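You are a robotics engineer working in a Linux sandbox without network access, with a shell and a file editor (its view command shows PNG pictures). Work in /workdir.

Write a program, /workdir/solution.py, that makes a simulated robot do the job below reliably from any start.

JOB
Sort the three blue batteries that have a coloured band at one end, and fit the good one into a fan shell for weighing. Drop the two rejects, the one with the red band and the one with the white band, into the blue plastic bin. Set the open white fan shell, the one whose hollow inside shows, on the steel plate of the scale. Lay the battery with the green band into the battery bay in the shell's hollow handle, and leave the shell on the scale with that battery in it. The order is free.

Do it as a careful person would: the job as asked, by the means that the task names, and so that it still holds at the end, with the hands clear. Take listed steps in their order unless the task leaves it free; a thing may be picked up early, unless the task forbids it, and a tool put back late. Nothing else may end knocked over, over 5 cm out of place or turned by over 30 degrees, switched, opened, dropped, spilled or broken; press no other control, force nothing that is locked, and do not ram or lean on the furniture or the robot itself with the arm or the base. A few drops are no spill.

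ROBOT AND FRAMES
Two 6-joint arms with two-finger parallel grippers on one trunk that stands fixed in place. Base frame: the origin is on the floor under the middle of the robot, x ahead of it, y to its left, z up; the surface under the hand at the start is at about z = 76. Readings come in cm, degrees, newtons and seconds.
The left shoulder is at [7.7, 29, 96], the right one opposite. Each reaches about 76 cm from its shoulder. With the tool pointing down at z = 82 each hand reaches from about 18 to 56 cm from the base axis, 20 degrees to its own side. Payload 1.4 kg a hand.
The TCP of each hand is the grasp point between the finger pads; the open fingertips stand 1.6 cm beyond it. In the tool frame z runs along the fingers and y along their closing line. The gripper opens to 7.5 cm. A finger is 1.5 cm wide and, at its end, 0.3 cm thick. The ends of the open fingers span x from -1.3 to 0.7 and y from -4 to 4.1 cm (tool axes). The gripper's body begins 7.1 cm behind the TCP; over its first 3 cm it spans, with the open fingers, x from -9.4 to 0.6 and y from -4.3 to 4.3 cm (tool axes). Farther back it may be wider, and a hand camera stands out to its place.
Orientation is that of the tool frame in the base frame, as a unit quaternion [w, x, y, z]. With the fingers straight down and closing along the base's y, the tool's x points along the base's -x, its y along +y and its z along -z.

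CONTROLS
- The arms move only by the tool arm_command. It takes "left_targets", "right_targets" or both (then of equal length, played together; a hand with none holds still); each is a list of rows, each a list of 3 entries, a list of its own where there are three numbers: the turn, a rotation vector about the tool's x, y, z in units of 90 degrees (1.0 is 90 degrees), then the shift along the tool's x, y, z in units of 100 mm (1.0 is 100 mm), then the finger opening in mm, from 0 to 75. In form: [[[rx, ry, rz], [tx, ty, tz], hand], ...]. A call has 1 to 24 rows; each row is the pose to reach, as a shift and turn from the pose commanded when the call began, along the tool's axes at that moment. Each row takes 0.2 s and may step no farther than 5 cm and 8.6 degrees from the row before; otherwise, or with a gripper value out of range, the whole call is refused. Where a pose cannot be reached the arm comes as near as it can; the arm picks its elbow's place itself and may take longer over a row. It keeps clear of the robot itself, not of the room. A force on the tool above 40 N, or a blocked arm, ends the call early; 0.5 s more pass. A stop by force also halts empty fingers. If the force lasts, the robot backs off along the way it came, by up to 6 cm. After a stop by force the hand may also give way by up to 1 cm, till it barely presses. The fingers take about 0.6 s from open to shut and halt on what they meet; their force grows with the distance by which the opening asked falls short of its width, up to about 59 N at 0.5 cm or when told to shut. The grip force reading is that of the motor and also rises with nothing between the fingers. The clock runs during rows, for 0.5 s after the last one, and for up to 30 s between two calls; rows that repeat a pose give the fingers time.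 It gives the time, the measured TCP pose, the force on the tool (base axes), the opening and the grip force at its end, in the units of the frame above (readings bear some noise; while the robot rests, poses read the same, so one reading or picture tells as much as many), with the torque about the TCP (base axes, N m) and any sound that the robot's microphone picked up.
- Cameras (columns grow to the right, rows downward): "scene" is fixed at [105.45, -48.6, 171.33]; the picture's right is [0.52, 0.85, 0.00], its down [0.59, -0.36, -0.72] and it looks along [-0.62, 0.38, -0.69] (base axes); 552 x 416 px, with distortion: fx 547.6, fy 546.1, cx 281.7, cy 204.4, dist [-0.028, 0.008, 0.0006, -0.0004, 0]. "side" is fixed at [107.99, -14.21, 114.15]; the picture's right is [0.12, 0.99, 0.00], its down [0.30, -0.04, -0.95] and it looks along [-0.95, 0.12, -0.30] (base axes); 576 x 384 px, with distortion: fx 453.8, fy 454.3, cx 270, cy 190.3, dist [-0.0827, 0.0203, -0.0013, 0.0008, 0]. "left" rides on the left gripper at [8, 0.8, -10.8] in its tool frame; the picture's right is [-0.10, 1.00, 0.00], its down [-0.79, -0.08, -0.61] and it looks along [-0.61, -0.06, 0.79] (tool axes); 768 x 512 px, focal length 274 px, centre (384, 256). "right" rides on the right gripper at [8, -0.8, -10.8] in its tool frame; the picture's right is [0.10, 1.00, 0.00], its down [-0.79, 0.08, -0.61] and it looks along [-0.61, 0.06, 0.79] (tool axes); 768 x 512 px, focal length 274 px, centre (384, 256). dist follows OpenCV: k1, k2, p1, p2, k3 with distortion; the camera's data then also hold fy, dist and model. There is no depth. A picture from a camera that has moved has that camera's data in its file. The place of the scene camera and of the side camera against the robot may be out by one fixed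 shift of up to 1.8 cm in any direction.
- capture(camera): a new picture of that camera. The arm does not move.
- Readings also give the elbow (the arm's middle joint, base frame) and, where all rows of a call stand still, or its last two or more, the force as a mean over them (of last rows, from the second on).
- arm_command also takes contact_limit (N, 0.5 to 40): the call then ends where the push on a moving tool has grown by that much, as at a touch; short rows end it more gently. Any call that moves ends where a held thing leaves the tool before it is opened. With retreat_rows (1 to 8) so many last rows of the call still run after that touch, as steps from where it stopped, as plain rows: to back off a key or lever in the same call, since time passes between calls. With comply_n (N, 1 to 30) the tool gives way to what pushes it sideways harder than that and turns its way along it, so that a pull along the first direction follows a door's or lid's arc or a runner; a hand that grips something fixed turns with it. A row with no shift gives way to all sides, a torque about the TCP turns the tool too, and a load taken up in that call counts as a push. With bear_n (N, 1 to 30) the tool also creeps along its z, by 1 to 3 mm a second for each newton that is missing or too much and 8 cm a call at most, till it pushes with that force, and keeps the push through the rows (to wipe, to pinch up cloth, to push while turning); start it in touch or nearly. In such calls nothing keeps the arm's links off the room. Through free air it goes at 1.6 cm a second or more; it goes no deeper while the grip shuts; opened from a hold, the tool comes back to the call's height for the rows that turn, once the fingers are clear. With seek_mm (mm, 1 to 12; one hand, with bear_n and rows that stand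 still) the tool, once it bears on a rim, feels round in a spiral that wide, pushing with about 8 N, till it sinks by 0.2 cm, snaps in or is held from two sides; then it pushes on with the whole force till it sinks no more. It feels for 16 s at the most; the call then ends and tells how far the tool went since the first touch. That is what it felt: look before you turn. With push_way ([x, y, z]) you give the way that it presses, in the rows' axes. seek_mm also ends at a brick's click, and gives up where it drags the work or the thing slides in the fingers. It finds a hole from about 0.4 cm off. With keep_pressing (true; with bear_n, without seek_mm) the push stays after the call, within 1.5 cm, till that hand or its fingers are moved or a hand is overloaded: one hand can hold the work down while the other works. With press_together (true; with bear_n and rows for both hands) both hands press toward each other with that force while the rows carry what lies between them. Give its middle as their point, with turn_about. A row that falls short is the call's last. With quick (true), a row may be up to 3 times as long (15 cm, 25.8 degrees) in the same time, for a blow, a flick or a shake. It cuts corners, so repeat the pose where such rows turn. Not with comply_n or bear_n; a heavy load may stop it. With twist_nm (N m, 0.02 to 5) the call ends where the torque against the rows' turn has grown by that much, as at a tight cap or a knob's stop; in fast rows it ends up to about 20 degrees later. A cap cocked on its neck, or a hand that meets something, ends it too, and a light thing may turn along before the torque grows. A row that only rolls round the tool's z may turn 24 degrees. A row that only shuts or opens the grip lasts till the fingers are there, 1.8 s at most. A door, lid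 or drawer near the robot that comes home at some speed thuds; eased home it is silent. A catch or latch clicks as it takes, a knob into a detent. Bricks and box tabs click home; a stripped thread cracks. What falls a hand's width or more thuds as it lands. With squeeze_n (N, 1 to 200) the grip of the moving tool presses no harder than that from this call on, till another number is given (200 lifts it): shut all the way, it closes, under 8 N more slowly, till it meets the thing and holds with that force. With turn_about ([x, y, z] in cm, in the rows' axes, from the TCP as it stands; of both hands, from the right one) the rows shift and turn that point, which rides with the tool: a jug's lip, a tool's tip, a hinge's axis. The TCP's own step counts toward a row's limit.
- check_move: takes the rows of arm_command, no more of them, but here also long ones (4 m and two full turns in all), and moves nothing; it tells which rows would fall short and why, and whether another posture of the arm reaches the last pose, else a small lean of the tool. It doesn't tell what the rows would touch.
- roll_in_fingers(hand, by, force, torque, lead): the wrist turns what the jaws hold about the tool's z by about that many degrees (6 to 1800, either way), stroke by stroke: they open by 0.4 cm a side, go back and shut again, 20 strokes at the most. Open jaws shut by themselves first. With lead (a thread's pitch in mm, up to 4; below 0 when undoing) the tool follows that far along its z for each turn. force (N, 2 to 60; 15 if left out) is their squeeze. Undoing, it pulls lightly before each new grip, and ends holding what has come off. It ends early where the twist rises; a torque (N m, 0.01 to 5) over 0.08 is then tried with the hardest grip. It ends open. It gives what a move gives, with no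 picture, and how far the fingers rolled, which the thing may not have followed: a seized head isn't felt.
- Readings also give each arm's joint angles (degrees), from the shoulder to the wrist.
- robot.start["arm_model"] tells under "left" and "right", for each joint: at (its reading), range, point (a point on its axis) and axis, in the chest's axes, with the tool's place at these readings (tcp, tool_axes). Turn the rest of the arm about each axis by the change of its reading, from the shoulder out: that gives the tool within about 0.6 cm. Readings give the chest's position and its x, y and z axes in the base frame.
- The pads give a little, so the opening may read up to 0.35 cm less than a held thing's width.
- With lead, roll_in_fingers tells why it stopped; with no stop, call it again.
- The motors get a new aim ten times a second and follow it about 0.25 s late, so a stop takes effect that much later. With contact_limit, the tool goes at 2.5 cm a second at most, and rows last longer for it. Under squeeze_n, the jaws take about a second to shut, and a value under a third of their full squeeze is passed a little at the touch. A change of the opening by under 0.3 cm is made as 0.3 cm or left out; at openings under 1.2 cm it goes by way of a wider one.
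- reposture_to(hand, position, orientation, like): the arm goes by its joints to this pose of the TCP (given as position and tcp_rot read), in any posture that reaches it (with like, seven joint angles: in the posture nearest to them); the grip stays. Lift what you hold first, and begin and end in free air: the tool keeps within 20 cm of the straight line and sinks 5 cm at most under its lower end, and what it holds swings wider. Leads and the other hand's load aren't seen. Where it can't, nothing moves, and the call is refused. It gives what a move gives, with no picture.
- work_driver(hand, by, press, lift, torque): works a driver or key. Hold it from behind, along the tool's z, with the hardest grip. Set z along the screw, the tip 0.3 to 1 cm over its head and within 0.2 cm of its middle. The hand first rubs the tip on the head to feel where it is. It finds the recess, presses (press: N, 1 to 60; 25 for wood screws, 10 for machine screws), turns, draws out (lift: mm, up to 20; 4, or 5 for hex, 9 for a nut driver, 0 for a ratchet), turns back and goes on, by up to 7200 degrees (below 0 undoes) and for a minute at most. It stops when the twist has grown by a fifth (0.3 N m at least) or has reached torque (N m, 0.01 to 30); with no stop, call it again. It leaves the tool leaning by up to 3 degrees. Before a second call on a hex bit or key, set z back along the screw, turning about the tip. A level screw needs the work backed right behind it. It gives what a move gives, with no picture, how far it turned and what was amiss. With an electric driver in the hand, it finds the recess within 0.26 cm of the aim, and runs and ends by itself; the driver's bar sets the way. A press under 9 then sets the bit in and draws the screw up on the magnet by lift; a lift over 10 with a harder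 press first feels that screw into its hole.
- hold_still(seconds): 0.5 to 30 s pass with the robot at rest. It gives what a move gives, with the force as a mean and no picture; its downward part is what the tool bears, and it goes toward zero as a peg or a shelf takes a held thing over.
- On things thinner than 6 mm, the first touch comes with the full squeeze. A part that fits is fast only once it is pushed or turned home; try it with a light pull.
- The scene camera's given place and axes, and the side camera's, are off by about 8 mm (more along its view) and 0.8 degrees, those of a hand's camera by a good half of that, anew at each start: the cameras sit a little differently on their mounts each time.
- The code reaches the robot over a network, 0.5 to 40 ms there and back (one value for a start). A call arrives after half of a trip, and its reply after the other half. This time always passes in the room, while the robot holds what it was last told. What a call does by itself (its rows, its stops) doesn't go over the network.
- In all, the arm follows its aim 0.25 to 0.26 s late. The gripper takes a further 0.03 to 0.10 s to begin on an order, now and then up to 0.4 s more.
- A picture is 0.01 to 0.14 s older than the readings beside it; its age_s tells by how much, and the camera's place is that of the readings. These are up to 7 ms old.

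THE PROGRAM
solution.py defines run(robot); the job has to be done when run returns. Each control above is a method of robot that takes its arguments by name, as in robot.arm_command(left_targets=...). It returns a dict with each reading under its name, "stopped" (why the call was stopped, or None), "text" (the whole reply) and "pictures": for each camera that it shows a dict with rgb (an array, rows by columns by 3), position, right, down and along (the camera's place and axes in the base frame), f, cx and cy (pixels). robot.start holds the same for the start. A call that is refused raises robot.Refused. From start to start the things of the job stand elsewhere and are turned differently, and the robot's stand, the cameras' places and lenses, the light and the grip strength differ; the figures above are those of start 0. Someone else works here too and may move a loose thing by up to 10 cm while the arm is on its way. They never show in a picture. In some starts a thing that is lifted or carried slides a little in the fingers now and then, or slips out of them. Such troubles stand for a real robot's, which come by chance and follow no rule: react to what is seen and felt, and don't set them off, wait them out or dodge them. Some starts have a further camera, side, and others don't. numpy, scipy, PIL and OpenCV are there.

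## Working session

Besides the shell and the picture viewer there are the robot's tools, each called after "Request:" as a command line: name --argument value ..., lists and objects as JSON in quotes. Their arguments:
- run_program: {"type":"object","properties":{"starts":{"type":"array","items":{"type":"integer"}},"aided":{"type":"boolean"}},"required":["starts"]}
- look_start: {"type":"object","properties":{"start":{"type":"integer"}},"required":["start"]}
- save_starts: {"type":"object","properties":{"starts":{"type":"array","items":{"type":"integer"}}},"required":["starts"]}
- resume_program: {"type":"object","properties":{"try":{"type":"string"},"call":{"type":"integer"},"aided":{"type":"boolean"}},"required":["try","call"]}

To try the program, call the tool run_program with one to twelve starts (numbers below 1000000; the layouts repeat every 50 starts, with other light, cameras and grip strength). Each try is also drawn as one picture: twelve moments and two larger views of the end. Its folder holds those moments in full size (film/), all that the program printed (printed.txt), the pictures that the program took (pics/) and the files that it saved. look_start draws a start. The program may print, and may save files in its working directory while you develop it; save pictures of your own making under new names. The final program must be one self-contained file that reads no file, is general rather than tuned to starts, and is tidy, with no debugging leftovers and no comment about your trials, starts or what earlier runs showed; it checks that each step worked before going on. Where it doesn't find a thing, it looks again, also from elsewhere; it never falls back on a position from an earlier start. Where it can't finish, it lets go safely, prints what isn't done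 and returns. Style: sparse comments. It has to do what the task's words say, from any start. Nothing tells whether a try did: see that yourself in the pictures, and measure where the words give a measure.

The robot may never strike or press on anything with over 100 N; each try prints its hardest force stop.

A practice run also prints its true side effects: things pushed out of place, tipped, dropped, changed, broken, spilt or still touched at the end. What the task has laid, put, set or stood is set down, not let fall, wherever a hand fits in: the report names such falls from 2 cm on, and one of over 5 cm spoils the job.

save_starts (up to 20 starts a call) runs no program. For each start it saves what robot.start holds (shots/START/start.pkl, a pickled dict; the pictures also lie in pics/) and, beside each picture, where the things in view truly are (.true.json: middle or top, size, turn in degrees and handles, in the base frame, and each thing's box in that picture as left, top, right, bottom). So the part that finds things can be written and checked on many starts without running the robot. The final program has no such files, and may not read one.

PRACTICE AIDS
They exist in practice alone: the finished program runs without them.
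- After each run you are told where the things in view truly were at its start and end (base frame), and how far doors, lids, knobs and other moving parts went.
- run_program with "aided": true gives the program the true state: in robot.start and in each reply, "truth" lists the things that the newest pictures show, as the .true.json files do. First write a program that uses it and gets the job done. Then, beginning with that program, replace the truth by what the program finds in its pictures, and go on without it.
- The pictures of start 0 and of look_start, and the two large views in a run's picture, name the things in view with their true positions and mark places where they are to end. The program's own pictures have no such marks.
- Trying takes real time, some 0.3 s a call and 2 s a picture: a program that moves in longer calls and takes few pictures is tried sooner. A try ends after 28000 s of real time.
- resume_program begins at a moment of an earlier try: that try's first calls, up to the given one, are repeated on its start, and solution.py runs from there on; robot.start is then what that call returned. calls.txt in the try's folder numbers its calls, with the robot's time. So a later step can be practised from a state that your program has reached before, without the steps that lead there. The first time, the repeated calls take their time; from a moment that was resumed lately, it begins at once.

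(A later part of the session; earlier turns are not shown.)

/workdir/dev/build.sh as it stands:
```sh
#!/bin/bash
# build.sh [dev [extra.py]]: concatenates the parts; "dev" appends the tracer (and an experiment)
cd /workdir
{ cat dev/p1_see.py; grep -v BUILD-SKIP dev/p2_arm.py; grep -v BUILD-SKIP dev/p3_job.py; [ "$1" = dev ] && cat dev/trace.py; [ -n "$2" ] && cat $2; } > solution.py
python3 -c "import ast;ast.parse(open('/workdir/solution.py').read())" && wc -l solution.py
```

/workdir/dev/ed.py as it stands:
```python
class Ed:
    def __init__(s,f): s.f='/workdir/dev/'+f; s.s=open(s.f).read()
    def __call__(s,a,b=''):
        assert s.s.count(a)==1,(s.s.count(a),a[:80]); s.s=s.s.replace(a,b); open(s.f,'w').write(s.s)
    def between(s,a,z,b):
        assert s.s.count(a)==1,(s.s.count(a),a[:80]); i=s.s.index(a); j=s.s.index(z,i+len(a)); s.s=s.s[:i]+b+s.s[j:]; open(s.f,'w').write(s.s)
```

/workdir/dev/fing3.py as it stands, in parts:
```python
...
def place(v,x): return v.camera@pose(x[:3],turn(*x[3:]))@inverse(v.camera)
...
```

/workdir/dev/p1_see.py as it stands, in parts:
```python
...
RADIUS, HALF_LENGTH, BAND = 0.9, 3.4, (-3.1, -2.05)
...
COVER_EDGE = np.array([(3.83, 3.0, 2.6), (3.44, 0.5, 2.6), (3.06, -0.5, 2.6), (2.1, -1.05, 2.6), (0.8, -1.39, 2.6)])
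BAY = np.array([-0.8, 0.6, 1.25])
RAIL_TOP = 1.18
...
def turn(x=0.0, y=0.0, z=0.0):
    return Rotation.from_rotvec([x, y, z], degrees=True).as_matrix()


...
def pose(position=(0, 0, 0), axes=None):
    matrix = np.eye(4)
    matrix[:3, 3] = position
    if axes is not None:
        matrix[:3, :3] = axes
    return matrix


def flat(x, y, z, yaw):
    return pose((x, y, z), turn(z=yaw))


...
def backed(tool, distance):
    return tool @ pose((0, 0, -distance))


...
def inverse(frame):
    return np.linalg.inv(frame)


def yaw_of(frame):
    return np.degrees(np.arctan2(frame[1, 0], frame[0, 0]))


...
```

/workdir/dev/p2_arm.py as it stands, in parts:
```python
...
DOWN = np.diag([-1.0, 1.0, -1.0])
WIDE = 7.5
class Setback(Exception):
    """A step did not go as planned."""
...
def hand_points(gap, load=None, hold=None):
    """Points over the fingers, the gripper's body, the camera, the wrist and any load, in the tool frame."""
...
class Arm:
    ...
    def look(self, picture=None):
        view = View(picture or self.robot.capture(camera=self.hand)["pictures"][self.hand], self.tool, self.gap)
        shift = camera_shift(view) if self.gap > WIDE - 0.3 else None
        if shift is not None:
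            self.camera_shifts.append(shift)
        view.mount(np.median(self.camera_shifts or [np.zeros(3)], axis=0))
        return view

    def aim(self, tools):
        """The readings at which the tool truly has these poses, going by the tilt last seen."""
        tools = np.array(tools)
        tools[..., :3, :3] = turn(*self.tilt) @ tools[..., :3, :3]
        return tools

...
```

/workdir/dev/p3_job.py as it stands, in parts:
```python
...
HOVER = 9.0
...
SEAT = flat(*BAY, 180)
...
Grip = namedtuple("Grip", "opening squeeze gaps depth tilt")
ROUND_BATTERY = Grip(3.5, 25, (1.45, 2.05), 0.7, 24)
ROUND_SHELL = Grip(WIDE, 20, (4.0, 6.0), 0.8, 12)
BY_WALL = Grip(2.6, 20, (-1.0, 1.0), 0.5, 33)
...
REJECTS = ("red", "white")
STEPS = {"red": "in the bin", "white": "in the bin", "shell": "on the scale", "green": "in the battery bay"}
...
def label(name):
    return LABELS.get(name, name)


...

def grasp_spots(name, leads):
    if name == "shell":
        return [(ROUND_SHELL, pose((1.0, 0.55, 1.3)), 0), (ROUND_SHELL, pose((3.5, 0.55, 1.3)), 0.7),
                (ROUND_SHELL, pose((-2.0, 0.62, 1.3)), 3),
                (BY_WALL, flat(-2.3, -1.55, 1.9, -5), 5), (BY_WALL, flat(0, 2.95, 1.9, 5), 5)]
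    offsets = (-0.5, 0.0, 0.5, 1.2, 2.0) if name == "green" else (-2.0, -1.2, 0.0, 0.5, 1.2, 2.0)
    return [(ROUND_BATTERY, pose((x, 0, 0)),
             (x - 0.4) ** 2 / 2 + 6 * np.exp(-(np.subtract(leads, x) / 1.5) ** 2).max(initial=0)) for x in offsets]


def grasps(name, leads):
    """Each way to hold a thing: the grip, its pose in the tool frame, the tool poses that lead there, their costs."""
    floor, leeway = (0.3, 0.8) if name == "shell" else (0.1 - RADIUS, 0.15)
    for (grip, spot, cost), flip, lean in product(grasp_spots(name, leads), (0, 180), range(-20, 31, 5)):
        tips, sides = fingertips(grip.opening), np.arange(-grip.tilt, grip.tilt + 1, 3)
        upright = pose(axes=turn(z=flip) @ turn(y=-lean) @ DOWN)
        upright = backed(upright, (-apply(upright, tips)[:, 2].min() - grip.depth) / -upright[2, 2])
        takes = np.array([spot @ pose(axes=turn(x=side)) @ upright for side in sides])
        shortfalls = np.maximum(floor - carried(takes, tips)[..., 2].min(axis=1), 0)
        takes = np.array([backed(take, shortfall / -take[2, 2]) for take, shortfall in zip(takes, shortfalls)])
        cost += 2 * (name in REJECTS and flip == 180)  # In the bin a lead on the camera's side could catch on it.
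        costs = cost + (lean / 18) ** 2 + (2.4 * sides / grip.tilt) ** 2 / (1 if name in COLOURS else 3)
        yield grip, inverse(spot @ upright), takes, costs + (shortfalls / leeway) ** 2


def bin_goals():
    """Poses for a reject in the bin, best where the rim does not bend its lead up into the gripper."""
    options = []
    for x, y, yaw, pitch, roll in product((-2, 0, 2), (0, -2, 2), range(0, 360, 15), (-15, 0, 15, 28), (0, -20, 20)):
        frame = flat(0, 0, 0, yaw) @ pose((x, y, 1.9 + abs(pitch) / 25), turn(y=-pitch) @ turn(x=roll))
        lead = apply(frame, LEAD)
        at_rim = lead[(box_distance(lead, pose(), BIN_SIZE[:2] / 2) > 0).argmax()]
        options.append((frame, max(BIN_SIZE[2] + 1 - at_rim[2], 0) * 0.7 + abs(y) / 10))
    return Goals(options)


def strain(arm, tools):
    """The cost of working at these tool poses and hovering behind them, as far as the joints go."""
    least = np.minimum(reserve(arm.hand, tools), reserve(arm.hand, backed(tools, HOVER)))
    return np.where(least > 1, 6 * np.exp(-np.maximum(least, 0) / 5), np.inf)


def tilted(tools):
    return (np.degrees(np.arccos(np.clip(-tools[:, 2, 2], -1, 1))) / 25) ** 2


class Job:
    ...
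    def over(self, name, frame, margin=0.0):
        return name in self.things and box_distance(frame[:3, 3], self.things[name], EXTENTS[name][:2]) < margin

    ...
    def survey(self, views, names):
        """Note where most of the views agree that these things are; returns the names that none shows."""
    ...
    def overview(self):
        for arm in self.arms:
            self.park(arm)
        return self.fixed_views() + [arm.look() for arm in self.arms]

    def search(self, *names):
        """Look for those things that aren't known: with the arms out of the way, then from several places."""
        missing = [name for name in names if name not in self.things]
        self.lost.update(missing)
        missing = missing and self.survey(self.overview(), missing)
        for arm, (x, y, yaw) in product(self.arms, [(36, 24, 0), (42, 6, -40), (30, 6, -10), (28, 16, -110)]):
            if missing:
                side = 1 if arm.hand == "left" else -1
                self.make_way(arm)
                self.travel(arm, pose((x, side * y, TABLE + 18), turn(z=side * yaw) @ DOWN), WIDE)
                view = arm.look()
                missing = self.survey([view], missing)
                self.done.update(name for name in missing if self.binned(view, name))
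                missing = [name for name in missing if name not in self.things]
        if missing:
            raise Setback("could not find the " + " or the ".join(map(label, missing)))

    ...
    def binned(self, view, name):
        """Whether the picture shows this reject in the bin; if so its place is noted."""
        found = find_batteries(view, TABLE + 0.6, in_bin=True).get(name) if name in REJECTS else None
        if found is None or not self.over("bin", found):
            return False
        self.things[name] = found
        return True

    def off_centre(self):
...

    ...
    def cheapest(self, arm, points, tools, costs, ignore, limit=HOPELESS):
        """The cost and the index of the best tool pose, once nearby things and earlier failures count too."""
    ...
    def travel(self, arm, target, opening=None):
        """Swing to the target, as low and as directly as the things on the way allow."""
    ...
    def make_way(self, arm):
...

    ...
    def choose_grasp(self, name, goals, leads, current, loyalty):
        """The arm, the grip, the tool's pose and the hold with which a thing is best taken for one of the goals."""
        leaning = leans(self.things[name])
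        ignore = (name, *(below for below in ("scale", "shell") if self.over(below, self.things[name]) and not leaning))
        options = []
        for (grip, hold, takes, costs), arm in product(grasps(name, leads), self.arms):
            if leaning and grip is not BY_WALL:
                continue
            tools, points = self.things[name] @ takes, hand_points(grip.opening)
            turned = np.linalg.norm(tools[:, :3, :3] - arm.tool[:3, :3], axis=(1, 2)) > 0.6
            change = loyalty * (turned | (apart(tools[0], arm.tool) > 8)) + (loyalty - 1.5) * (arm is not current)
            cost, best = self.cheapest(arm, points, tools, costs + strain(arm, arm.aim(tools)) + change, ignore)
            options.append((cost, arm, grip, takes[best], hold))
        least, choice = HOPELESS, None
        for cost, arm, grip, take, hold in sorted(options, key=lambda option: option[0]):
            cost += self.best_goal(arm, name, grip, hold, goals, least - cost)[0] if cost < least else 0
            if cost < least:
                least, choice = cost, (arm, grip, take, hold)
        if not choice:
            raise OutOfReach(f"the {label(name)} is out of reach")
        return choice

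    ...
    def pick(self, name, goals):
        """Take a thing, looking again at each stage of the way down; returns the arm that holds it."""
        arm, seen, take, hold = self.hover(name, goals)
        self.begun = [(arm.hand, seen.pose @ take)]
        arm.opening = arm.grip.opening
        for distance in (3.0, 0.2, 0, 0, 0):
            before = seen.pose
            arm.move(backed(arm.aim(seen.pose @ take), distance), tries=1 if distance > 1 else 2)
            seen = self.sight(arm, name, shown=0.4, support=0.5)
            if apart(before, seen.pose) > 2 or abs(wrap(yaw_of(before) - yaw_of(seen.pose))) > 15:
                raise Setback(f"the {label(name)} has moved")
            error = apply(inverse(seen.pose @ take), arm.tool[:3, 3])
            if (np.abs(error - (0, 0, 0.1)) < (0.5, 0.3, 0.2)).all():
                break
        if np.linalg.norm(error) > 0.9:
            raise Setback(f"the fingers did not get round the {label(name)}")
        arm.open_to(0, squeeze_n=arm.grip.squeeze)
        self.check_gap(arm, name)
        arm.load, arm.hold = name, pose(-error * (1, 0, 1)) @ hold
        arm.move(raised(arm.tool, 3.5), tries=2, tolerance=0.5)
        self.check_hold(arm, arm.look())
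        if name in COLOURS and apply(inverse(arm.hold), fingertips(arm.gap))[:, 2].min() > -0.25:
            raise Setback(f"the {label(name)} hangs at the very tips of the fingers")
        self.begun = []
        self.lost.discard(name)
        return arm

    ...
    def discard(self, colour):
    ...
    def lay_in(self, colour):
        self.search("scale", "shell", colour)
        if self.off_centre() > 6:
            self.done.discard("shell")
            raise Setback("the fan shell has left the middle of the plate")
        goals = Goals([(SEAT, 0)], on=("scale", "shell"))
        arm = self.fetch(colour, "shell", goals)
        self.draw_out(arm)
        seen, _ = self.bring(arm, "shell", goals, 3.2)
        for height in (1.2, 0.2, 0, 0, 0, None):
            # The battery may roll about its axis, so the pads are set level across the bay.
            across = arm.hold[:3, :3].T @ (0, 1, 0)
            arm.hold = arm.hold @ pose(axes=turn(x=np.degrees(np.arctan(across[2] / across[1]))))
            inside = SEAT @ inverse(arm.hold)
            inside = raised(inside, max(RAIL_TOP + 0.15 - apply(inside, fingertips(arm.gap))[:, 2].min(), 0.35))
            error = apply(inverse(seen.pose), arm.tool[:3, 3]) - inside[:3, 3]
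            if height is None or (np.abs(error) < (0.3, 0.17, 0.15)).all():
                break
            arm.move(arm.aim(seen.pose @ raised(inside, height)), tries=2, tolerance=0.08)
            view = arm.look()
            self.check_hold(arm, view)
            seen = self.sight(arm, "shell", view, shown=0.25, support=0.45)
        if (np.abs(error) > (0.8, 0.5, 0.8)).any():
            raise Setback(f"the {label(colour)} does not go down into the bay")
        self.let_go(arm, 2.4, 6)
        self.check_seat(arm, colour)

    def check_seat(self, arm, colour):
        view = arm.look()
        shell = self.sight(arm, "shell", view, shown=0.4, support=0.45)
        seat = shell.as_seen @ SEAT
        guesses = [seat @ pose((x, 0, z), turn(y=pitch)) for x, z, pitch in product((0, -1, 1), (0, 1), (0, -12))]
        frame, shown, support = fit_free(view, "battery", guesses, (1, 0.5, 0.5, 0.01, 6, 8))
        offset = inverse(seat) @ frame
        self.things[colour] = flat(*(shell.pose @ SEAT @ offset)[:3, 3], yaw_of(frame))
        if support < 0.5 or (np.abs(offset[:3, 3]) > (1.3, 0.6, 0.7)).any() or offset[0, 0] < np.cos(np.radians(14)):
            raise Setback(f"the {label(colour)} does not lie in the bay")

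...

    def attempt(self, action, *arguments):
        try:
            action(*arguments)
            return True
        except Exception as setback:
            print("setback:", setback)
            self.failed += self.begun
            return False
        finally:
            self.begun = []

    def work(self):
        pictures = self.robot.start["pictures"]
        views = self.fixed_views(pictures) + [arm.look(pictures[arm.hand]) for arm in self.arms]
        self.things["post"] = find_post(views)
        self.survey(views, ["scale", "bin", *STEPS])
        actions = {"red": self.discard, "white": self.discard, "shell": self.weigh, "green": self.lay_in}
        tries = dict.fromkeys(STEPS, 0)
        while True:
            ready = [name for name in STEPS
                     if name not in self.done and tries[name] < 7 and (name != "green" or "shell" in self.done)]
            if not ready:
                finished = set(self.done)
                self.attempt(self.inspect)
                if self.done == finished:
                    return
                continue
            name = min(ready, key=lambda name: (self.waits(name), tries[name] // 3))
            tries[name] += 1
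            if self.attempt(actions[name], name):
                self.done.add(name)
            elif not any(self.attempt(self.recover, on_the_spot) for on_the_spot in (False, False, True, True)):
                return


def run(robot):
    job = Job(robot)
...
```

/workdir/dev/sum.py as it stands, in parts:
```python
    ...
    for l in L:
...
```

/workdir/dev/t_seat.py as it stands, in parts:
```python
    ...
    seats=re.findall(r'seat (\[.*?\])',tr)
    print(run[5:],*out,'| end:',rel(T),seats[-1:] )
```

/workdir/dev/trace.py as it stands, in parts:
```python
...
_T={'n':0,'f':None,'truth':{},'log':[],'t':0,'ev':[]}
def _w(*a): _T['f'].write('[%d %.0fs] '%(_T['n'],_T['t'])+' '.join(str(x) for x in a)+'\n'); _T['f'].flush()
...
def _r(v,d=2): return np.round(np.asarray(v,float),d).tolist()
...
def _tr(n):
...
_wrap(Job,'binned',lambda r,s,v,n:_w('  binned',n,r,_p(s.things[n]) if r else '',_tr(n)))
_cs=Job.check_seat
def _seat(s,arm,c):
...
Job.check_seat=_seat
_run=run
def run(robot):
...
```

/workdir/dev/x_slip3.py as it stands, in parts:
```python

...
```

```bash
cd /workdir/dev; cat > /tmp/e2.py <<'EOF'
from ed import Ed
e=Ed('p1_see.py')
e('BAY = np.array([-0.8, 0.6, 1.25])','BAY = np.array([-0.65, 0.6, 1.25])')
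e=Ed('p3_job.py')
e('''ROUND_SHELL = Grip(''','''ABOVE_RAILS = Grip(2.6, 15, (1.2, 2.05), 0.1, 6)
ROUND_SHELL = Grip(''')
e.between('def grasp_spots(name, leads):','        tips, sides =','''def grasp_spots(name, grip, leads):
    if grip is ROUND_SHELL:
        return [(pose((1.0, 0.55, 1.3)), 0), (pose((3.5, 0.55, 1.3)), 0.7), (pose((-2.0, 0.62, 1.3)), 3)]
    if grip is BY_WALL:
        return [(flat(-2.3, -1.55, 1.9, -5), 5), (flat(0, 2.95, 1.9, 5), 5)]
    offsets = (-0.5, 0.0, 0.5, 1.2, 2.0) if name == "green" else (-2.0, -1.2, 0.0, 0.5, 1.2, 2.0)
    on_lead = lambda x: np.exp(-(np.subtract(leads, x) / 1.5) ** 2).max(initial=0)
    return [(pose((x, 0, 0)), (x - 0.4) ** 2 / 2 + 6 * on_lead(x)) for x in offsets]


def grasps(name, grips, leads):
    """Each way to hold a thing: the grip, its pose in the tool frame, the tool poses that lead there, their costs."""
    floor, leeway = (0.3, 0.8) if name == "shell" else (0.1 - RADIUS, 0.15)
    spots = [(grip, *spot) for grip in grips for spot in grasp_spots(name, grip, leads)]
    for (grip, spot, cost), flip, lean in product(spots, (0, 180), range(-20, 31, 5)):
''')
e('''        options = []
        for (grip, hold, takes, costs), arm in product(grasps(name, leads), self.arms):
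            if leaning and grip is not BY_WALL:
                continue
''','''        if name == "shell":
            grips = (BY_WALL,) if leaning else (ROUND_SHELL, BY_WALL)
        else:
            grips = (ABOVE_RAILS if "shell" in ignore else ROUND_BATTERY,)
        options = []
        for (grip, hold, takes, costs), arm in product(grasps(name, grips, leads), self.arms):
''')
e('''        ignore = (name, *(below for below in ("scale", "shell") if self.over(below, self.things[name]) and not leaning))
''','''        beneath = [other for other in ("scale", "shell") if self.over(other, self.things[name]) and not leaning]
''')
e('''if "shell" in ignore else ROUND''','''if "shell" in beneath else ROUND''')
e('''            cost, best = self.cheapest(arm, points, tools, costs + strain(arm, arm.aim(tools)) + change, ignore)
''','''            costs = costs + strain(arm, arm.aim(tools)) + change
            cost, best = self.cheapest(arm, points, tools, costs, (name, *beneath))
''')
e('''            if (np.abs(error - (0, 0, 0.1)) < (0.5, 0.3, 0.2)).all():
                break
''','''            blocked = distance < 1 and error[2] < -1 and arm.force[2] > 8
            if blocked or (np.abs(error - (0, 0, 0.1)) < (0.5, 0.3, 0.2)).all():
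                break
''')
e('''[:, 2].min() > -0.25:''','''[:, 2].min() > 0.45 - arm.grip.depth:''')
e('''        self.search("scale", "shell", colour)
        if self.off_centre() > 6:
''','''        self.search("scale", "shell", colour)
        if self.over("shell", self.things[colour], 4) and self.seated(self.over_bay(), colour):
            return
        if self.off_centre() > 6:
''')
e.between('''        self.check_seat(arm, colour)''','''        view = arm.look()''','''        if not self.seated(arm, colour):
            raise Setback(f"the {label(colour)} does not lie in the bay")

    def over_bay(self):
        """Bring the better arm to where its camera looks into the bay."""
        tools = np.array([backed(self.things["shell"] @ pose(BAY, turn(z=flip) @ turn(y=-lean) @ DOWN), HOVER)
                          for flip, lean in product((0, 180), (-15, 0, 15, 30))])
        ease = lambda arm: self.cheapest(arm, hand_points(WIDE), tools, strain(arm, tools) + tilted(tools), ())
        arm = min(self.arms, key=ease)
        self.make_way(arm)
        self.travel(arm, tools[ease(arm)[1]], WIDE)
        return arm

    def seated(self, arm, colour):
        """Whether the battery lies in the bay; its place is noted if it shows thereabouts."""
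''')
e.between('''        self.things[colour] = flat(*(shell.pose @ SEAT @ offset)''','''    def attempt(''','''        if support < 0.5:
            return False
        self.things[colour] = flat(*(shell.pose @ SEAT @ offset)[:3, 3], yaw_of(frame))
        return (np.abs(offset[:3, 3]) < (1.1, 0.6, 0.7)).all() and offset[0, 0] > np.cos(np.radians(14))

    def inspect(self):
        """With the hands clear, note where things are and reopen any step whose thing has left its place."""
        views, rejects = self.overview(), self.done.intersection(REJECTS)
        unseen = self.survey(views, ["scale", "bin", *(name for name in STEPS if name not in rejects)])
        for colour in rejects:
            if not any(self.binned(view, colour) for view in views) and not self.survey(views, [colour]):
                self.done.discard(colour)
        if "scale" not in unseen and "shell" not in unseen and self.off_centre() > 6:
            self.done.discard("shell")
        if "green" not in unseen and not self.over("shell", self.things["green"]):
            self.done.discard("green")

''')
e('''(False, False, True, True)):
                return
''','''(False, False, True, True)):
                return
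            elif tries[name] % 3 == 0:
                self.attempt(self.inspect)
''')
e=Ed('trace.py')
e.between('_cs=Job.check_seat','_run=run','''_cs=Job.seated
def _seat(s,arm,c):
    r=_cs(s,arm,c)
    o=inverse(_T['last'].as_seen@SEAT)@_T['fr']; _w('  seat',r,_r(o[:3,3]),'x',_r(o[:3,0]),'fit',_r(_T['ff']),_tr(c))
    return r
Job.seated=_seat
''')
e=Ed('t_seat.py')
e("r'seat (\\[.*?\\])'","r'seat ((?:\\w+ )?\\[.*?\\])'")
e("seats[-1:]","seats")
EOF
PYTHONPATH=. python3 /tmp/e2.py; cd ..; sed -n '/def lay_in/,/def inspect/p' dev/p3_job.py; dev/build.sh dev dev/x_slip3.py
```

```text
    def lay_in(self, colour):
        self.search("scale", "shell", colour)
        if self.over("shell", self.things[colour], 4) and self.seated(self.over_bay(), colour):
            return
        if self.off_centre() > 6:
            self.done.discard("shell")
            raise Setback("the fan shell has left the middle of the plate")
        goals = Goals([(SEAT, 0)], on=("scale", "shell"))
        arm = self.fetch(colour, "shell", goals)
        self.draw_out(arm)
        seen, _ = self.bring(arm, "shell", goals, 3.2)
        for height in (1.2, 0.2, 0, 0, 0, None):
            # The battery may roll about its axis, so the pads are set level across the bay.
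            across = arm.hold[:3, :3].T @ (0, 1, 0)
            arm.hold = arm.hold @ pose(axes=turn(x=np.degrees(np.arctan(across[2] / across[1]))))
            inside = SEAT @ inverse(arm.hold)
            inside = raised(inside, max(RAIL_TOP + 0.15 - apply(inside, fingertips(arm.gap))[:, 2].min(), 0.35))
            error = apply(inverse(seen.pose), arm.tool[:3, 3]) - inside[:3, 3]
            if height is None or (np.abs(error) < (0.3, 0.17, 0.15)).all():
                break
            arm.move(arm.aim(seen.pose @ raised(inside, height)), tries=2, tolerance=0.08)
            view = arm.look()
            self.check_hold(arm, view)
            seen = self.sight(arm, "shell", view, shown=0.25, support=0.45)
        if (np.abs(error) > (0.8, 0.5, 0.8)).any():
            raise Setback(f"the {label(colour)} does not go down into the bay")
        self.let_go(arm, 2.4, 6)
        if not self.seated(arm, colour):
            raise Setback(f"the {label(colour)} does not lie in the bay")

    def over_bay(self):
        """Bring the better arm to where its camera looks into the bay."""
        tools = np.array([backed(self.things["shell"] @ pose(BAY, turn(z=flip) @ turn(y=-lean) @ DOWN), HOVER)
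                          for flip, lean in product((0, 180), (-15, 0, 15, 30))])
        ease = lambda arm: self.cheapest(arm, hand_points(WIDE), tools, strain(arm, tools) + tilted(tools), ())
        arm = min(self.arms, key=ease)
        self.make_way(arm)
        self.travel(arm, tools[ease(arm)[1]], WIDE)
        return arm

    def seated(self, arm, colour):
        """Whether the battery lies in the bay; its place is noted if it shows thereabouts."""
        view = arm.look()
        shell = self.sight(arm, "shell", view, shown=0.4, support=0.45)
        seat = shell.as_seen @ SEAT
        guesses = [seat @ pose((x, 0, z), turn(y=pitch)) for x, z, pitch in product((0, -1, 1), (0, 1), (0, -12))]
        frame, shown, support = fit_free(view, "battery", guesses, (1, 0.5, 0.5, 0.01, 6, 8))
        offset = inverse(seat) @ frame
        if support < 0.5:
            return False
        self.things[colour] = flat(*(shell.pose @ SEAT @ offset)[:3, 3], yaw_of(frame))
        return (np.abs(offset[:3, 3]) < (1.1, 0.6, 0.7)).all() and offset[0, 0] > np.cos(np.radians(14))

    def inspect(self):
1402 solution.py
```

```bash
cd /workdir/dev; python3 - <<'EOF'
from ed import Ed
e=Ed('p3_job.py')
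e('''        if "scale" not in unseen and "shell" not in unseen and self.off_centre() > 6:
            self.done.discard("shell")
''','''        if "scale" not in unseen and "shell" not in unseen and self.off_centre() > 6:
            self.done -= {"shell", "green"}
''')
e=Ed('x_slip3.py')
e("x=round(rng.uniform(-2,2),1)","x=round(rng.uniform(-3.5,2.5),1)")
EOF
cd ..; dev/build.sh dev dev/x_slip3.py
```

```text
1402 solution.py
```

Request:
run_program --starts '[101,107,115,117,121,122,123,126]' --aided true

```text
start 101: the program ran to its end; ended at 162 s after 128 calls; force stops 0; side effects: none; picture: runs/027_start101/film.png
truly, at the start (base frame, cm): red-ringed battery middle [47.6, 7.6, 76.9], turned -47.0 degrees; parts bin middle [46.1, 23.0, 79.3], turned 169.0 degrees; white-ringed battery middle [35.1, 9.6, 76.9], turned -168.0 degrees; fan shell middle [58.5, -18.3, 77.3], turned 82.0 degrees; bench scale pan top [42.8, -27.0, 77.8], turned -90.0 degrees; green-ringed battery middle [39.5, -2.5, 76.9], turned -8.0 degrees; battery bay top [57.9, -19.0, 76.2], turned 82.0 degrees; bench scale tare button middle [32.4, -32.5, 77.9], slid to -0.0 (shut 0.0, open 0.2); bench scale middle [41.0, -27.0, 76.9], turned -90.0 degrees; battery lead middle [22.9, 5.8, 75.6]; battery lead middle [50.9, -2.8, 76.2]; fan wheel middle [59.0, -11.4, 77.2], turned to 0.0 degrees (shut 0.0, open 360.0); battery lead middle [56.5, -1.0, 76.3]
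truly, at the end (base frame, cm): red-ringed battery middle [41.0, 25.8, 77.3], turned 46.0 degrees; parts bin middle [41.1, 25.2, 79.3], turned 169.0 degrees; white-ringed battery middle [37.3, 26.5, 77.3], turned -95.0 degrees; fan shell middle [42.9, -27.0, 79.1], turned 99.0 degrees; bench scale pan top [42.8, -27.0, 77.8], turned -90.0 degrees; green-ringed battery middle [42.2, -27.6, 79.3], turned -89.0 degrees; battery bay top [42.5, -27.8, 78.0], turned 99.0 degrees; bench scale tare button middle [32.4, -32.5, 77.9], slid to -0.0 (shut 0.0, open 0.2); battery lead middle [43.6, -39.1, 78.1]; battery lead middle [48.3, 33.0, 81.4]; battery lead middle [39.1, 18.3, 83.7]; bench scale middle [41.0, -27.0, 76.9], turned -90.0 degrees; coiled-lead battery middle [41.1, -54.0, 77.3], turned 0.0 degrees; coiled-lead battery middle [39.6, -56.1, 77.3], turned 180.0 degrees; coiled-lead battery middle [38.7, -58.1, 77.3], turned 0.0 degrees; fan wheel middle [41.3, -20.2, 79.0], turned to -0.3 degrees (shut 0.0, open 360.0)
truly, parts that move: bench scale tare button slides from 0 (shut) to 2 (open) mm: -0 at the start, -0 to -0 on the way, -0 at the end; fan wheel turns from 0 (shut) to 360 (open) degrees: 0 at the start, -0.3 to 0 on the way, -0.3 at the end
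{'x': 0.5, 'y': 1.2, 'z': 2.6, 'yaw': -7}
setback: test release

start 107: the program ran to its end; ended at 251 s after 206 calls; force stops 1, the hardest at 40 N; side effects: none; picture: runs/027_start107/film.png
truly, at the start (base frame, cm): red-ringed battery middle [31.8, 4.9, 76.9], turned -83.0 degrees; parts bin middle [38.4, 22.7, 79.3], turned -12.0 degrees; white-ringed battery middle [22.2, 3.8, 76.9], turned -140.0 degrees; fan shell middle [50.1, -3.4, 77.3], turned 173.0 degrees; bench scale pan top [37.8, -27.0, 77.8], turned -90.0 degrees; green-ringed battery middle [45.4, -13.1, 76.9], turned -175.0 degrees; battery bay top [50.7, -4.0, 76.2], turned 173.0 degrees; battery lead middle [34.2, -15.4, 76.2]; bench scale middle [36.0, -27.0, 76.9], turned -90.0 degrees; bench scale tare button middle [27.4, -32.5, 77.9], slid to -0.0 (shut 0.0, open 0.2); battery lead middle [34.0, -7.3, 76.2]; fan wheel middle [43.2, -3.1, 77.2], turned to 0.0 degrees (shut 0.0, open 360.0); battery lead middle [14.0, -4.3, 71.5]; white-ringed battery plug middle [17.5, -5.7, 70.2], turned 42.0 degrees; coiled-lead battery middle [36.1, -54.0, 77.3], turned 0.0 degrees
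truly, at the end (base frame, cm): red-ringed battery middle [39.1, 22.3, 77.3], turned -85.0 degrees; parts bin middle [38.4, 22.7, 79.3], turned -12.0 degrees; white-ringed battery middle [36.5, 20.7, 77.3], turned -82.0 degrees; fan shell middle [37.0, -28.9, 79.1], turned -87.0 degrees; bench scale pan top [37.8, -27.0, 77.8], turned -90.0 degrees; green-ringed battery middle [37.3, -28.3, 78.9], turned 94.0 degrees; battery bay top [37.5, -28.2, 78.0], turned -87.0 degrees; bench scale tare button middle [27.4, -32.5, 77.9], slid to -0.0 (shut 0.0, open 0.2); fan wheel middle [38.0, -35.8, 79.0], turned to -1.2 degrees (shut 0.0, open 360.0); bench scale middle [36.0, -27.0, 76.9], turned -90.0 degrees; coiled-lead battery middle [36.1, -54.0, 77.3], turned 0.0 degrees; coiled-lead battery middle [34.6, -56.1, 77.3], turned 180.0 degrees; coiled-lead battery middle [33.7, -58.1, 77.3], turned 0.0 degrees; small carton middle [33.5, -60.5, 79.8], turned -88.0 degrees; coiled-lead battery middle [35.8, -60.2, 77.3], turned 180.0 degrees; coiled-lead battery middle [34.9, -62.2, 77.3], turned 0.0 degrees
truly, parts that move: bench scale tare button slides from 0 (shut) to 2 (open) mm: -0 at the start, -0 to -0 on the way, -0 at the end; fan wheel turns from 0 (shut) to 360 (open) degrees: 0 at the start, -1.2 to 0.9 on the way, -1.2 at the end
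{'x': -1.5, 'y': -0.8, 'z': 2.6, 'yaw': -6}
setback: test release
setback: the right arm stopped: stopped in row 3 (right hand): the force on the tool passed its limit at 40 N (the readings are from after the stop); the commanded pose is now the measured one
not done: the green-banded battery is not in the battery bay

start 115: the program ran to its end; ended at 231 s after 167 calls; force stops 0; side effects: none; picture: runs/027_start115/film.png
truly, at the start (base frame, cm): red-ringed battery middle [39.7, 15.3, 76.9], turned 45.0 degrees; parts bin middle [44.6, 32.0, 79.3], turned -158.0 degrees; white-ringed battery middle [22.2, 15.7, 76.9], turned 132.0 degrees; fan shell middle [53.5, -2.4, 77.3], turned 80.0 degrees; bench scale pan top [37.8, -22.0, 77.8], turned -90.0 degrees; green-ringed battery middle [39.7, 4.8, 76.9], turned -150.0 degrees; battery bay top [52.8, -2.9, 76.2], turned 80.0 degrees; battery lead middle [30.5, -2.0, 76.2]; battery lead middle [45.9, 21.6, 80.2]; bench scale middle [36.0, -22.0, 76.9], turned -90.0 degrees; bench scale tare button middle [27.4, -27.5, 77.9], slid to -0.0 (shut 0.0, open 0.2); battery lead middle [13.8, 23.7, 71.7]; fan wheel middle [54.2, 4.6, 77.2], turned to 0.0 degrees (shut 0.0, open 360.0)
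truly, at the end (base frame, cm): red-ringed battery middle [43.9, 31.3, 77.3], turned 97.0 degrees; parts bin middle [44.6, 32.0, 79.3], turned -158.0 degrees; white-ringed battery middle [46.0, 34.3, 77.3], turned 110.0 degrees; fan shell middle [37.9, -21.8, 79.1], turned 98.0 degrees; bench scale pan top [37.8, -22.0, 77.8], turned -90.0 degrees; green-ringed battery middle [37.7, -22.5, 78.9], turned -81.0 degrees; battery bay top [37.5, -22.6, 78.0], turned 98.0 degrees; battery lead middle [36.9, 37.3, 80.8]; bench scale tare button middle [27.4, -27.5, 77.9], slid to -0.0 (shut 0.0, open 0.2); coiled-lead battery middle [36.1, -49.0, 77.3], turned 0.0 degrees; battery lead middle [33.2, -22.7, 81.0]; coiled-lead battery middle [34.6, -51.1, 77.3], turned 180.0 degrees; coiled-lead battery middle [33.7, -53.1, 77.3], turned 0.0 degrees; battery lead middle [44.3, 37.8, 78.5]; small carton middle [33.5, -55.5, 79.8], turned -88.0 degrees; coiled-lead battery middle [35.8, -55.2, 77.3], turned 180.0 degrees
truly, parts that move: bench scale tare button slides from 0 (shut) to 2 (open) mm: -0 at the start, -0 to -0 on the way, -0 at the end; fan wheel turns from 0 (shut) to 360 (open) degrees: 0 at the start, 0 to 0.5 on the way, 0.5 at the end
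{'x': -1.7, 'y': -1.2, 'z': 2.6, 'yaw': -7}
setback: the left arm stopped: stopped in row 4 (left hand): the arm was blocked; the commanded pose is now the measured one
setback: test release

start 117: the program ran to its end; ended at 328 s after 271 calls; force stops 0; side effects: none; picture: runs/027_start117/film.png
truly, at the start (base frame, cm): red-ringed battery middle [54.6, 7.8, 76.9], turned 62.0 degrees; parts bin middle [44.4, 25.4, 79.3], turned 88.0 degrees; white-ringed battery middle [31.7, 7.2, 76.9], turned -45.0 degrees; fan shell middle [63.6, 1.0, 77.3], turned -100.0 degrees; bench scale pan top [47.8, -22.0, 77.8], turned -90.0 degrees; green-ringed battery middle [43.0, -0.3, 76.9], turned -44.0 degrees; battery bay top [64.3, 1.6, 76.2], turned -100.0 degrees; battery lead middle [29.4, -1.9, 73.2]; bench scale tare button middle [37.4, -27.5, 77.9], slid to -0.0 (shut 0.0, open 0.2); bench scale middle [46.0, -22.0, 76.9], turned -90.0 degrees; battery lead middle [52.1, -7.3, 76.2]; fan wheel middle [62.9, -5.9, 77.2], turned to -0.0 degrees (shut 0.0, open 360.0)
truly, at the end (base frame, cm): red-ringed battery middle [45.1, 25.6, 77.3], turned 28.0 degrees; parts bin middle [44.4, 25.4, 79.3], turned 88.0 degrees; white-ringed battery middle [42.2, 28.7, 77.3], turned -5.0 degrees; fan shell middle [48.3, -23.0, 79.1], turned -83.0 degrees; bench scale pan top [47.8, -22.0, 77.8], turned -90.0 degrees; green-ringed battery middle [48.5, -22.3, 78.9], turned 97.0 degrees; battery bay top [48.7, -22.2, 78.0], turned -83.0 degrees; bench scale tare button middle [37.4, -27.5, 77.9], slid to -0.0 (shut 0.0, open 0.2); battery lead middle [42.2, 22.8, 81.4]; coiled-lead battery middle [44.6, -51.1, 77.3], turned 180.0 degrees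; coiled-lead battery middle [46.1, -49.0, 77.3], turned 0.0 degrees; coiled-lead battery middle [43.7, -53.1, 77.3], turned 0.0 degrees; battery lead middle [51.5, 32.0, 81.5]; small carton middle [43.5, -55.5, 79.8], turned -88.0 degrees; fan wheel middle [49.7, -29.8, 79.0], turned to 2.5 degrees (shut 0.0, open 360.0); coiled-lead battery middle [45.8, -55.2, 77.3], turned 180.0 degrees
truly, parts that move: bench scale tare button slides from 0 (shut) to 2 (open) mm: -0 at the start, -0 to -0 on the way, -0 at the end; fan wheel turns from 0 (shut) to 360 (open) degrees: -0 at the start, -0.6 to 3.3 on the way, 2.5 at the end
{'x': -3.3, 'y': 0.7, 'z': 2.6, 'yaw': -9}
setback: test release
setback: the left arm cannot reach that pose
setback: the left arm cannot reach that pose
setback: the right arm stopped: stopped in row 1 (right hand): the held thing left the tool; the commanded pose is now the measured one
setback: the fingers did not get round the green-banded battery
setback: the green-banded battery hangs at the very tips of the fingers

start 121: the program ran to its end; ended at 186 s after 133 calls; force stops 0; side effects: none; picture: runs/027_start121/film.png
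truly, at the start (base frame, cm): red-ringed battery middle [39.5, 24.9, 76.9], turned 59.0 degrees; parts bin middle [55.3, 28.4, 79.3], turned -85.0 degrees; white-ringed battery middle [33.8, 13.8, 76.9], turned 58.0 degrees; fan shell middle [54.5, 12.0, 77.3], turned 26.0 degrees; bench scale pan top [42.8, -17.0, 77.8], turned -90.0 degrees; green-ringed battery middle [40.5, 4.9, 76.9], turned 79.0 degrees; battery bay top [53.6, 12.2, 76.2], turned 26.0 degrees; battery lead middle [37.5, 25.6, 77.5]; battery lead middle [41.4, 16.3, 76.2]; bench scale tare button middle [32.4, -22.5, 77.9], slid to -0.0 (shut 0.0, open 0.2); bench scale middle [41.0, -17.0, 76.9], turned -90.0 degrees; battery lead middle [45.3, 35.8, 76.2]; fan wheel middle [60.5, 15.5, 77.2], turned to 0.0 degrees (shut 0.0, open 360.0)
truly, at the end (base frame, cm): red-ringed battery middle [55.0, 26.9, 77.3], turned 47.0 degrees; parts bin middle [55.3, 28.4, 79.3], turned -85.0 degrees; white-ringed battery middle [55.6, 30.5, 78.5], turned -51.0 degrees; fan shell middle [43.5, -17.5, 79.1], turned -63.0 degrees; bench scale pan top [42.8, -17.0, 77.8], turned -90.0 degrees; green-ringed battery middle [43.6, -17.1, 78.9], turned 117.0 degrees; battery bay top [43.7, -16.6, 78.0], turned -63.0 degrees; coiled-lead battery middle [39.6, -46.1, 77.3], turned 180.0 degrees; coiled-lead battery middle [41.1, -44.0, 77.3], turned 0.0 degrees; coiled-lead battery middle [38.7, -48.1, 77.3], turned 0.0 degrees; small carton middle [38.5, -50.5, 79.8], turned -88.0 degrees; coiled-lead battery middle [40.8, -50.2, 77.3], turned 180.0 degrees; bench scale tare button middle [32.4, -22.5, 77.9], slid to -0.0 (shut 0.0, open 0.2); coiled-lead battery middle [39.9, -52.2, 77.3], turned 0.0 degrees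; coiled-lead battery middle [38.4, -54.3, 77.3], turned 180.0 degrees; coiled-lead battery middle [41.1, -56.3, 77.3], turned 0.0 degrees
truly, parts that move: bench scale tare button slides from 0 (shut) to 2 (open) mm: -0 at the start, -0 to -0 on the way, -0 at the end; fan wheel turns from 0 (shut) to 360 (open) degrees: 0 at the start, 0 to 0 on the way, 0 at the end
{'x': 0.9, 'y': 0.5, 'z': 2.6, 'yaw': 8}
setback: test release

start 122: the program ran to its end; ended at 204 s after 159 calls; force stops 0; side effects: none; picture: runs/027_start122/film.png
truly, at the start (base frame, cm): red-ringed battery middle [51.2, 10.4, 76.9], turned -152.0 degrees; parts bin middle [52.2, 24.8, 79.4], turned -137.0 degrees; white-ringed battery middle [31.0, 4.8, 76.9], turned -50.0 degrees; fan shell middle [54.1, -6.1, 77.3], turned -123.0 degrees; bench scale pan top [42.8, -27.0, 77.8], turned -90.0 degrees; green-ringed battery middle [40.2, -9.3, 76.9], turned 114.0 degrees; battery bay top [54.9, -5.8, 76.2], turned -123.0 degrees; battery lead middle [36.4, 0.8, 76.6]; battery lead middle [40.6, 4.0, 76.2]; battery lead middle [40.2, -4.2, 76.2]; bench scale tare button middle [32.4, -32.5, 77.9], slid to -0.0 (shut 0.0, open 0.2); bench scale middle [41.0, -27.0, 76.9], turned -90.0 degrees; fan wheel middle [50.7, -12.2, 77.2], turned to 0.0 degrees (shut 0.0, open 360.0)
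truly, at the end (base frame, cm): red-ringed battery middle [51.4, 24.7, 77.4], turned 156.0 degrees; parts bin middle [52.2, 24.8, 79.4], turned -137.0 degrees; white-ringed battery middle [51.7, 27.5, 77.4], turned -40.0 degrees; fan shell middle [42.9, -29.0, 79.1], turned 101.0 degrees; bench scale pan top [42.8, -27.0, 77.8], turned -90.0 degrees; green-ringed battery middle [42.5, -29.8, 78.9], turned -76.0 degrees; battery bay top [42.5, -29.8, 78.0], turned 101.0 degrees; bench scale tare button middle [32.4, -32.5, 77.9], slid to -0.0 (shut 0.0, open 0.2); battery lead middle [44.3, 27.7, 82.8]; coiled-lead battery middle [41.1, -54.0, 77.3], turned 0.0 degrees; bench scale middle [41.0, -27.0, 76.9], turned -90.0 degrees; coiled-lead battery middle [39.7, -56.0, 77.3], turned 180.0 degrees; fan wheel middle [41.1, -22.3, 79.0], turned to -0.7 degrees (shut 0.0, open 360.0); coiled-lead battery middle [38.8, -58.1, 77.3], turned 0.0 degrees; battery lead middle [49.8, -35.3, 78.2]; small carton middle [38.5, -60.5, 79.8], turned -88.0 degrees
truly, parts that move: bench scale tare button slides from 0 (shut) to 2 (open) mm: -0 at the start, -0 to -0 on the way, -0 at the end; fan wheel turns from 0 (shut) to 360 (open) degrees: 0 at the start, -0.8 to 0 on the way, -0.7 at the end
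{'x': -3.3, 'y': -0.1, 'z': 2.6, 'yaw': 0}
setback: test release

start 123: the program ran to its end; ended at 229 s after 184 calls; force stops 0; side effects: none; picture: runs/027_start123/film.png
truly, at the start (base frame, cm): red-ringed battery middle [45.0, -0.2, 76.9], turned -158.0 degrees; parts bin middle [45.6, 28.2, 79.3], turned 2.0 degrees; white-ringed battery middle [35.6, -13.0, 76.9], turned -51.0 degrees; fan shell middle [55.4, -4.9, 77.3], turned 79.0 degrees; bench scale pan top [42.8, -27.0, 77.8], turned -90.0 degrees; green-ringed battery middle [30.1, -4.2, 76.9], turned -115.0 degrees; battery bay top [54.7, -5.4, 76.2], turned 79.0 degrees; battery lead middle [26.5, -15.1, 76.2]; battery lead middle [33.8, -5.3, 77.1]; bench scale tare button middle [32.4, -32.5, 77.9], slid to -0.0 (shut 0.0, open 0.2); bench scale middle [41.0, -27.0, 76.9], turned -90.0 degrees; battery lead middle [46.7, -18.0, 76.4]; fan wheel middle [56.2, 2.1, 77.2], turned to -0.0 degrees (shut 0.0, open 360.0)
truly, at the end (base frame, cm): red-ringed battery middle [47.3, 28.1, 77.3], turned -80.0 degrees; parts bin middle [45.6, 28.2, 79.3], turned 2.0 degrees; white-ringed battery middle [44.0, 26.3, 77.3], turned -86.0 degrees; fan shell middle [40.8, -29.0, 79.1], turned -73.0 degrees; bench scale pan top [42.8, -27.0, 77.8], turned -90.0 degrees; green-ringed battery middle [40.9, -28.3, 78.9], turned 106.0 degrees; battery bay top [41.2, -28.1, 78.0], turned -73.0 degrees; bench scale tare button middle [32.4, -32.5, 77.9], slid to -0.0 (shut 0.0, open 0.2); fan wheel middle [43.3, -35.5, 79.0], turned to -1.2 degrees (shut 0.0, open 360.0); bench scale middle [41.0, -27.0, 76.9], turned -90.0 degrees; coiled-lead battery middle [41.1, -54.0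, 77.3], turned 0.0 degrees; coiled-lead battery middle [39.6, -56.1, 77.3], turned 180.0 degrees; coiled-lead battery middle [38.7, -58.1, 77.3], turned 0.0 degrees; small carton middle [38.5, -60.5, 79.8], turned -88.0 degrees; coiled-lead battery middle [40.8, -60.2, 77.3], turned 180.0 degrees; battery lead middle [40.6, -16.5, 78.8]
truly, parts that move: bench scale tare button slides from 0 (shut) to 2 (open) mm: -0 at the start, -0 to -0 on the way, -0 at the end; fan wheel turns from 0 (shut) to 360 (open) degrees: -0 at the start, -1.4 to 0.2 on the way, -1.2 at the end
{'x': -2.5, 'y': 0.4, 'z': 2.6, 'yaw': 1}
setback: test release
setback: the fingers did not get round the green-banded battery

start 126: the program ran to its end; ended at 171 s after 124 calls; force stops 0; side effects: none; picture: runs/027_start126/film.png
truly, at the start (base frame, cm): red-ringed battery middle [39.7, 12.5, 76.9], turned 153.0 degrees; parts bin middle [54.5, 14.3, 79.3], turned -100.0 degrees; white-ringed battery middle [38.8, -1.3, 76.9], turned 91.0 degrees; fan shell middle [60.0, -4.3, 77.3], turned 89.0 degrees; bench scale pan top [42.8, -27.0, 77.8], turned -90.0 degrees; green-ringed battery middle [36.8, -9.7, 76.9], turned -166.0 degrees; battery bay top [59.5, -5.0, 76.2], turned 89.0 degrees; battery lead middle [26.1, -13.7, 76.1]; bench scale middle [41.0, -27.0, 76.9], turned -90.0 degrees; bench scale tare button middle [32.4, -32.5, 77.9], slid to -0.0 (shut 0.0, open 0.2); battery lead middle [35.6, 10.6, 77.5]; battery lead middle [28.3, 17.4, 76.2]; fan wheel middle [59.6, 2.7, 77.2], turned to 0.0 degrees (shut 0.0, open 360.0)
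truly, at the end (base frame, cm): red-ringed battery middle [50.5, 16.1, 78.4], turned 31.0 degrees; parts bin middle [54.5, 14.3, 79.3], turned -100.0 degrees; white-ringed battery middle [56.3, 14.3, 79.1], turned 80.0 degrees; fan shell middle [43.4, -27.3, 79.1], turned 100.0 degrees; bench scale pan top [42.8, -27.0, 77.8], turned -90.0 degrees; green-ringed battery middle [43.1, -28.3, 78.9], turned -75.0 degrees; battery bay top [43.0, -28.0, 78.0], turned 100.0 degrees; bench scale tare button middle [32.4, -32.5, 77.9], slid to -0.0 (shut 0.0, open 0.2); battery lead middle [46.7, -38.7, 78.2]; bench scale middle [41.0, -27.0, 76.9], turned -90.0 degrees; coiled-lead battery middle [41.1, -54.0, 77.3], turned 0.0 degrees; coiled-lead battery middle [39.6, -56.1, 77.3], turned 180.0 degrees; coiled-lead battery middle [38.7, -58.1, 77.3], turned 0.0 degrees; small carton middle [38.5, -60.5, 79.8], turned -88.0 degrees; fan wheel middle [41.7, -20.5, 79.0], turned to -0.1 degrees (shut 0.0, open 360.0); coiled-lead battery middle [40.8, -60.2, 77.3], turned 180.0 degrees
truly, parts that move: bench scale tare button slides from 0 (shut) to 2 (open) mm: -0 at the start, -0 to -0 on the way, -0 at the end; fan wheel turns from 0 (shut) to 360 (open) degrees: 0 at the start, -0.1 to 0 on the way, -0.1 at the end
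{'x': -0.3, 'y': 0.2, 'z': 2.6, 'yaw': 10}
setback: test release
```

```bash
cd /workdir; python3 dev/t_seat.py runs/027_start* | cut -c1-260; python3 dev/sum.py runs/027_start107 runs/027_start115 runs/027_start117 | cut -c1-900; cat runs/027_start107/printed.txt | tail -12 | cut -c1-150
```

```text
027_start101 after slip: x 0.2 y 0.2 z 79.3 yaw -8 | end: x 0.2 y 0.2 z 79.3 yaw -8 ['True [-0.27, -0.23, 0.33]']
027_start107 after slip: x -1.3 y -0.4 z 79.1 yaw 1 | end: x 0.1 y -0.2 z 78.9 yaw 1 ['False [1.32, 0.35, 0.45]', 'False [0.97, 0.21, -0.23]', 'True [-0.11, 0.25, -0.03]', 'True [-0.03, 0.24, 0.03]', 'True [-0.02, 0.24, 0.05]', 'True [-0.04, 0.24, 0.02]', 'Tru
027_start115 after slip: x -1.6 y -0.3 z 79.1 yaw 2 | end: x 0.0 y -0.3 z 78.9 yaw 1 ['False [1.56, 0.32, 0.57]', 'True [-0.02, 0.22, 0.32]']
027_start117 after slip: x -2.9 y -0.3 z 79.1 yaw 5 | end: x 0.0 y -0.3 z 78.9 yaw 0 ['False [1.67, 0.22, 0.35]', 'False [1.39, 0.01, 0.21]', 'False [1.53, 0.04, 0.19]', 'True [0.22, 0.26, -0.11]']
027_start121 after slip: x 0.4 y -0.3 z 78.9 yaw 0 | end: x 0.4 y -0.3 z 78.9 yaw 0 ['True [-0.22, 0.28, 0.08]']
027_start122 after slip: x -3.2 y -0.3 z 78.9 yaw 10 | end: x -0.0 y -0.0 z 78.9 yaw 3 ['False [1.9, 0.08, 0.17]', 'True [0.03, 0.02, 0.07]']
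027_start123 after slip: x -2.1 y -0.3 z 79.2 yaw 3 | end: x 0.0 y -0.2 z 78.9 yaw -1 ['False [1.95, 0.35, 0.82]', 'False [1.79, 0.1, 0.84]', 'True [0.0, 0.23, 0.12]']
027_start126 after slip: x -0.2 y -0.1 z 78.9 yaw 5 | end: x -0.2 y -0.1 z 78.9 yaw 5 ['True [0.36, 0.06, 0.23]']
027_start107 RED@0 WHITE@30 SHELL@59 GREEN@84 !105 test release GREEN@109 seat False [1.32, 0.35, 0.45] !121 the right arm stopped: stopped in row 3 (right hand): the force on the GREEN@125 seat False [0.97, 0.21, -0.23] seat True [-0.11, 0.25, -0.03] unseen@174 GREEN@174 seat True [-0.03, 0.24, 0.03] unseen@181 GREEN@181 seat True [-0.02, 0.24, 0.05] unseen@188 GREEN@188 seat True [-0.04, 0.24, 0.02] unseen@195 GREEN@195 seat True [-0.03, 0.24, 0.03] unseen@202 unseen@206
027_start115 RED@0 !29 the left arm stopped: stopped in row 4 (left hand): the arm was blocke RED@30 unseen@37 unseen@39 WHITE@41 SHELL@77 GREEN@105 !126 test release GREEN@130 seat False [1.56, 0.32, 0.57] seat True [-0.02, 0.22, 0.32] unseen@167 unseen@167
027_start117 RED@0 WHITE@37 SHELL@62 GREEN@96 !128 test release GREEN@131 !136 the left arm cannot reach that pose GREEN@137 !137 the left arm cannot reach that pose GREEN@142 seat False [1.67, 0.22, 0.35] !161 the right arm stopped: stopped in row 1 (right hand): the held thing l GREEN@165 seat False [1.39, 0.01, 0.21] !175 the fingers did not get round the green-banded battery GREEN@179 seat False [1.53, 0.04, 0.19] !201 the green-banded battery hangs at the very tips of the fingers PUT_ASIDE@202 GREEN@220 seat True [0.22, 0.26, -0.11]
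{'x': -1.5, 'y': -0.8, 'z': 2.6, 'yaw': -6}
setback: test release
setback: the right arm stopped: stopped in row 3 (right hand): the force on the tool passed its limit at 40 N (the readings are from after the stop); 
not done: the green-banded battery is not in the battery bay
```

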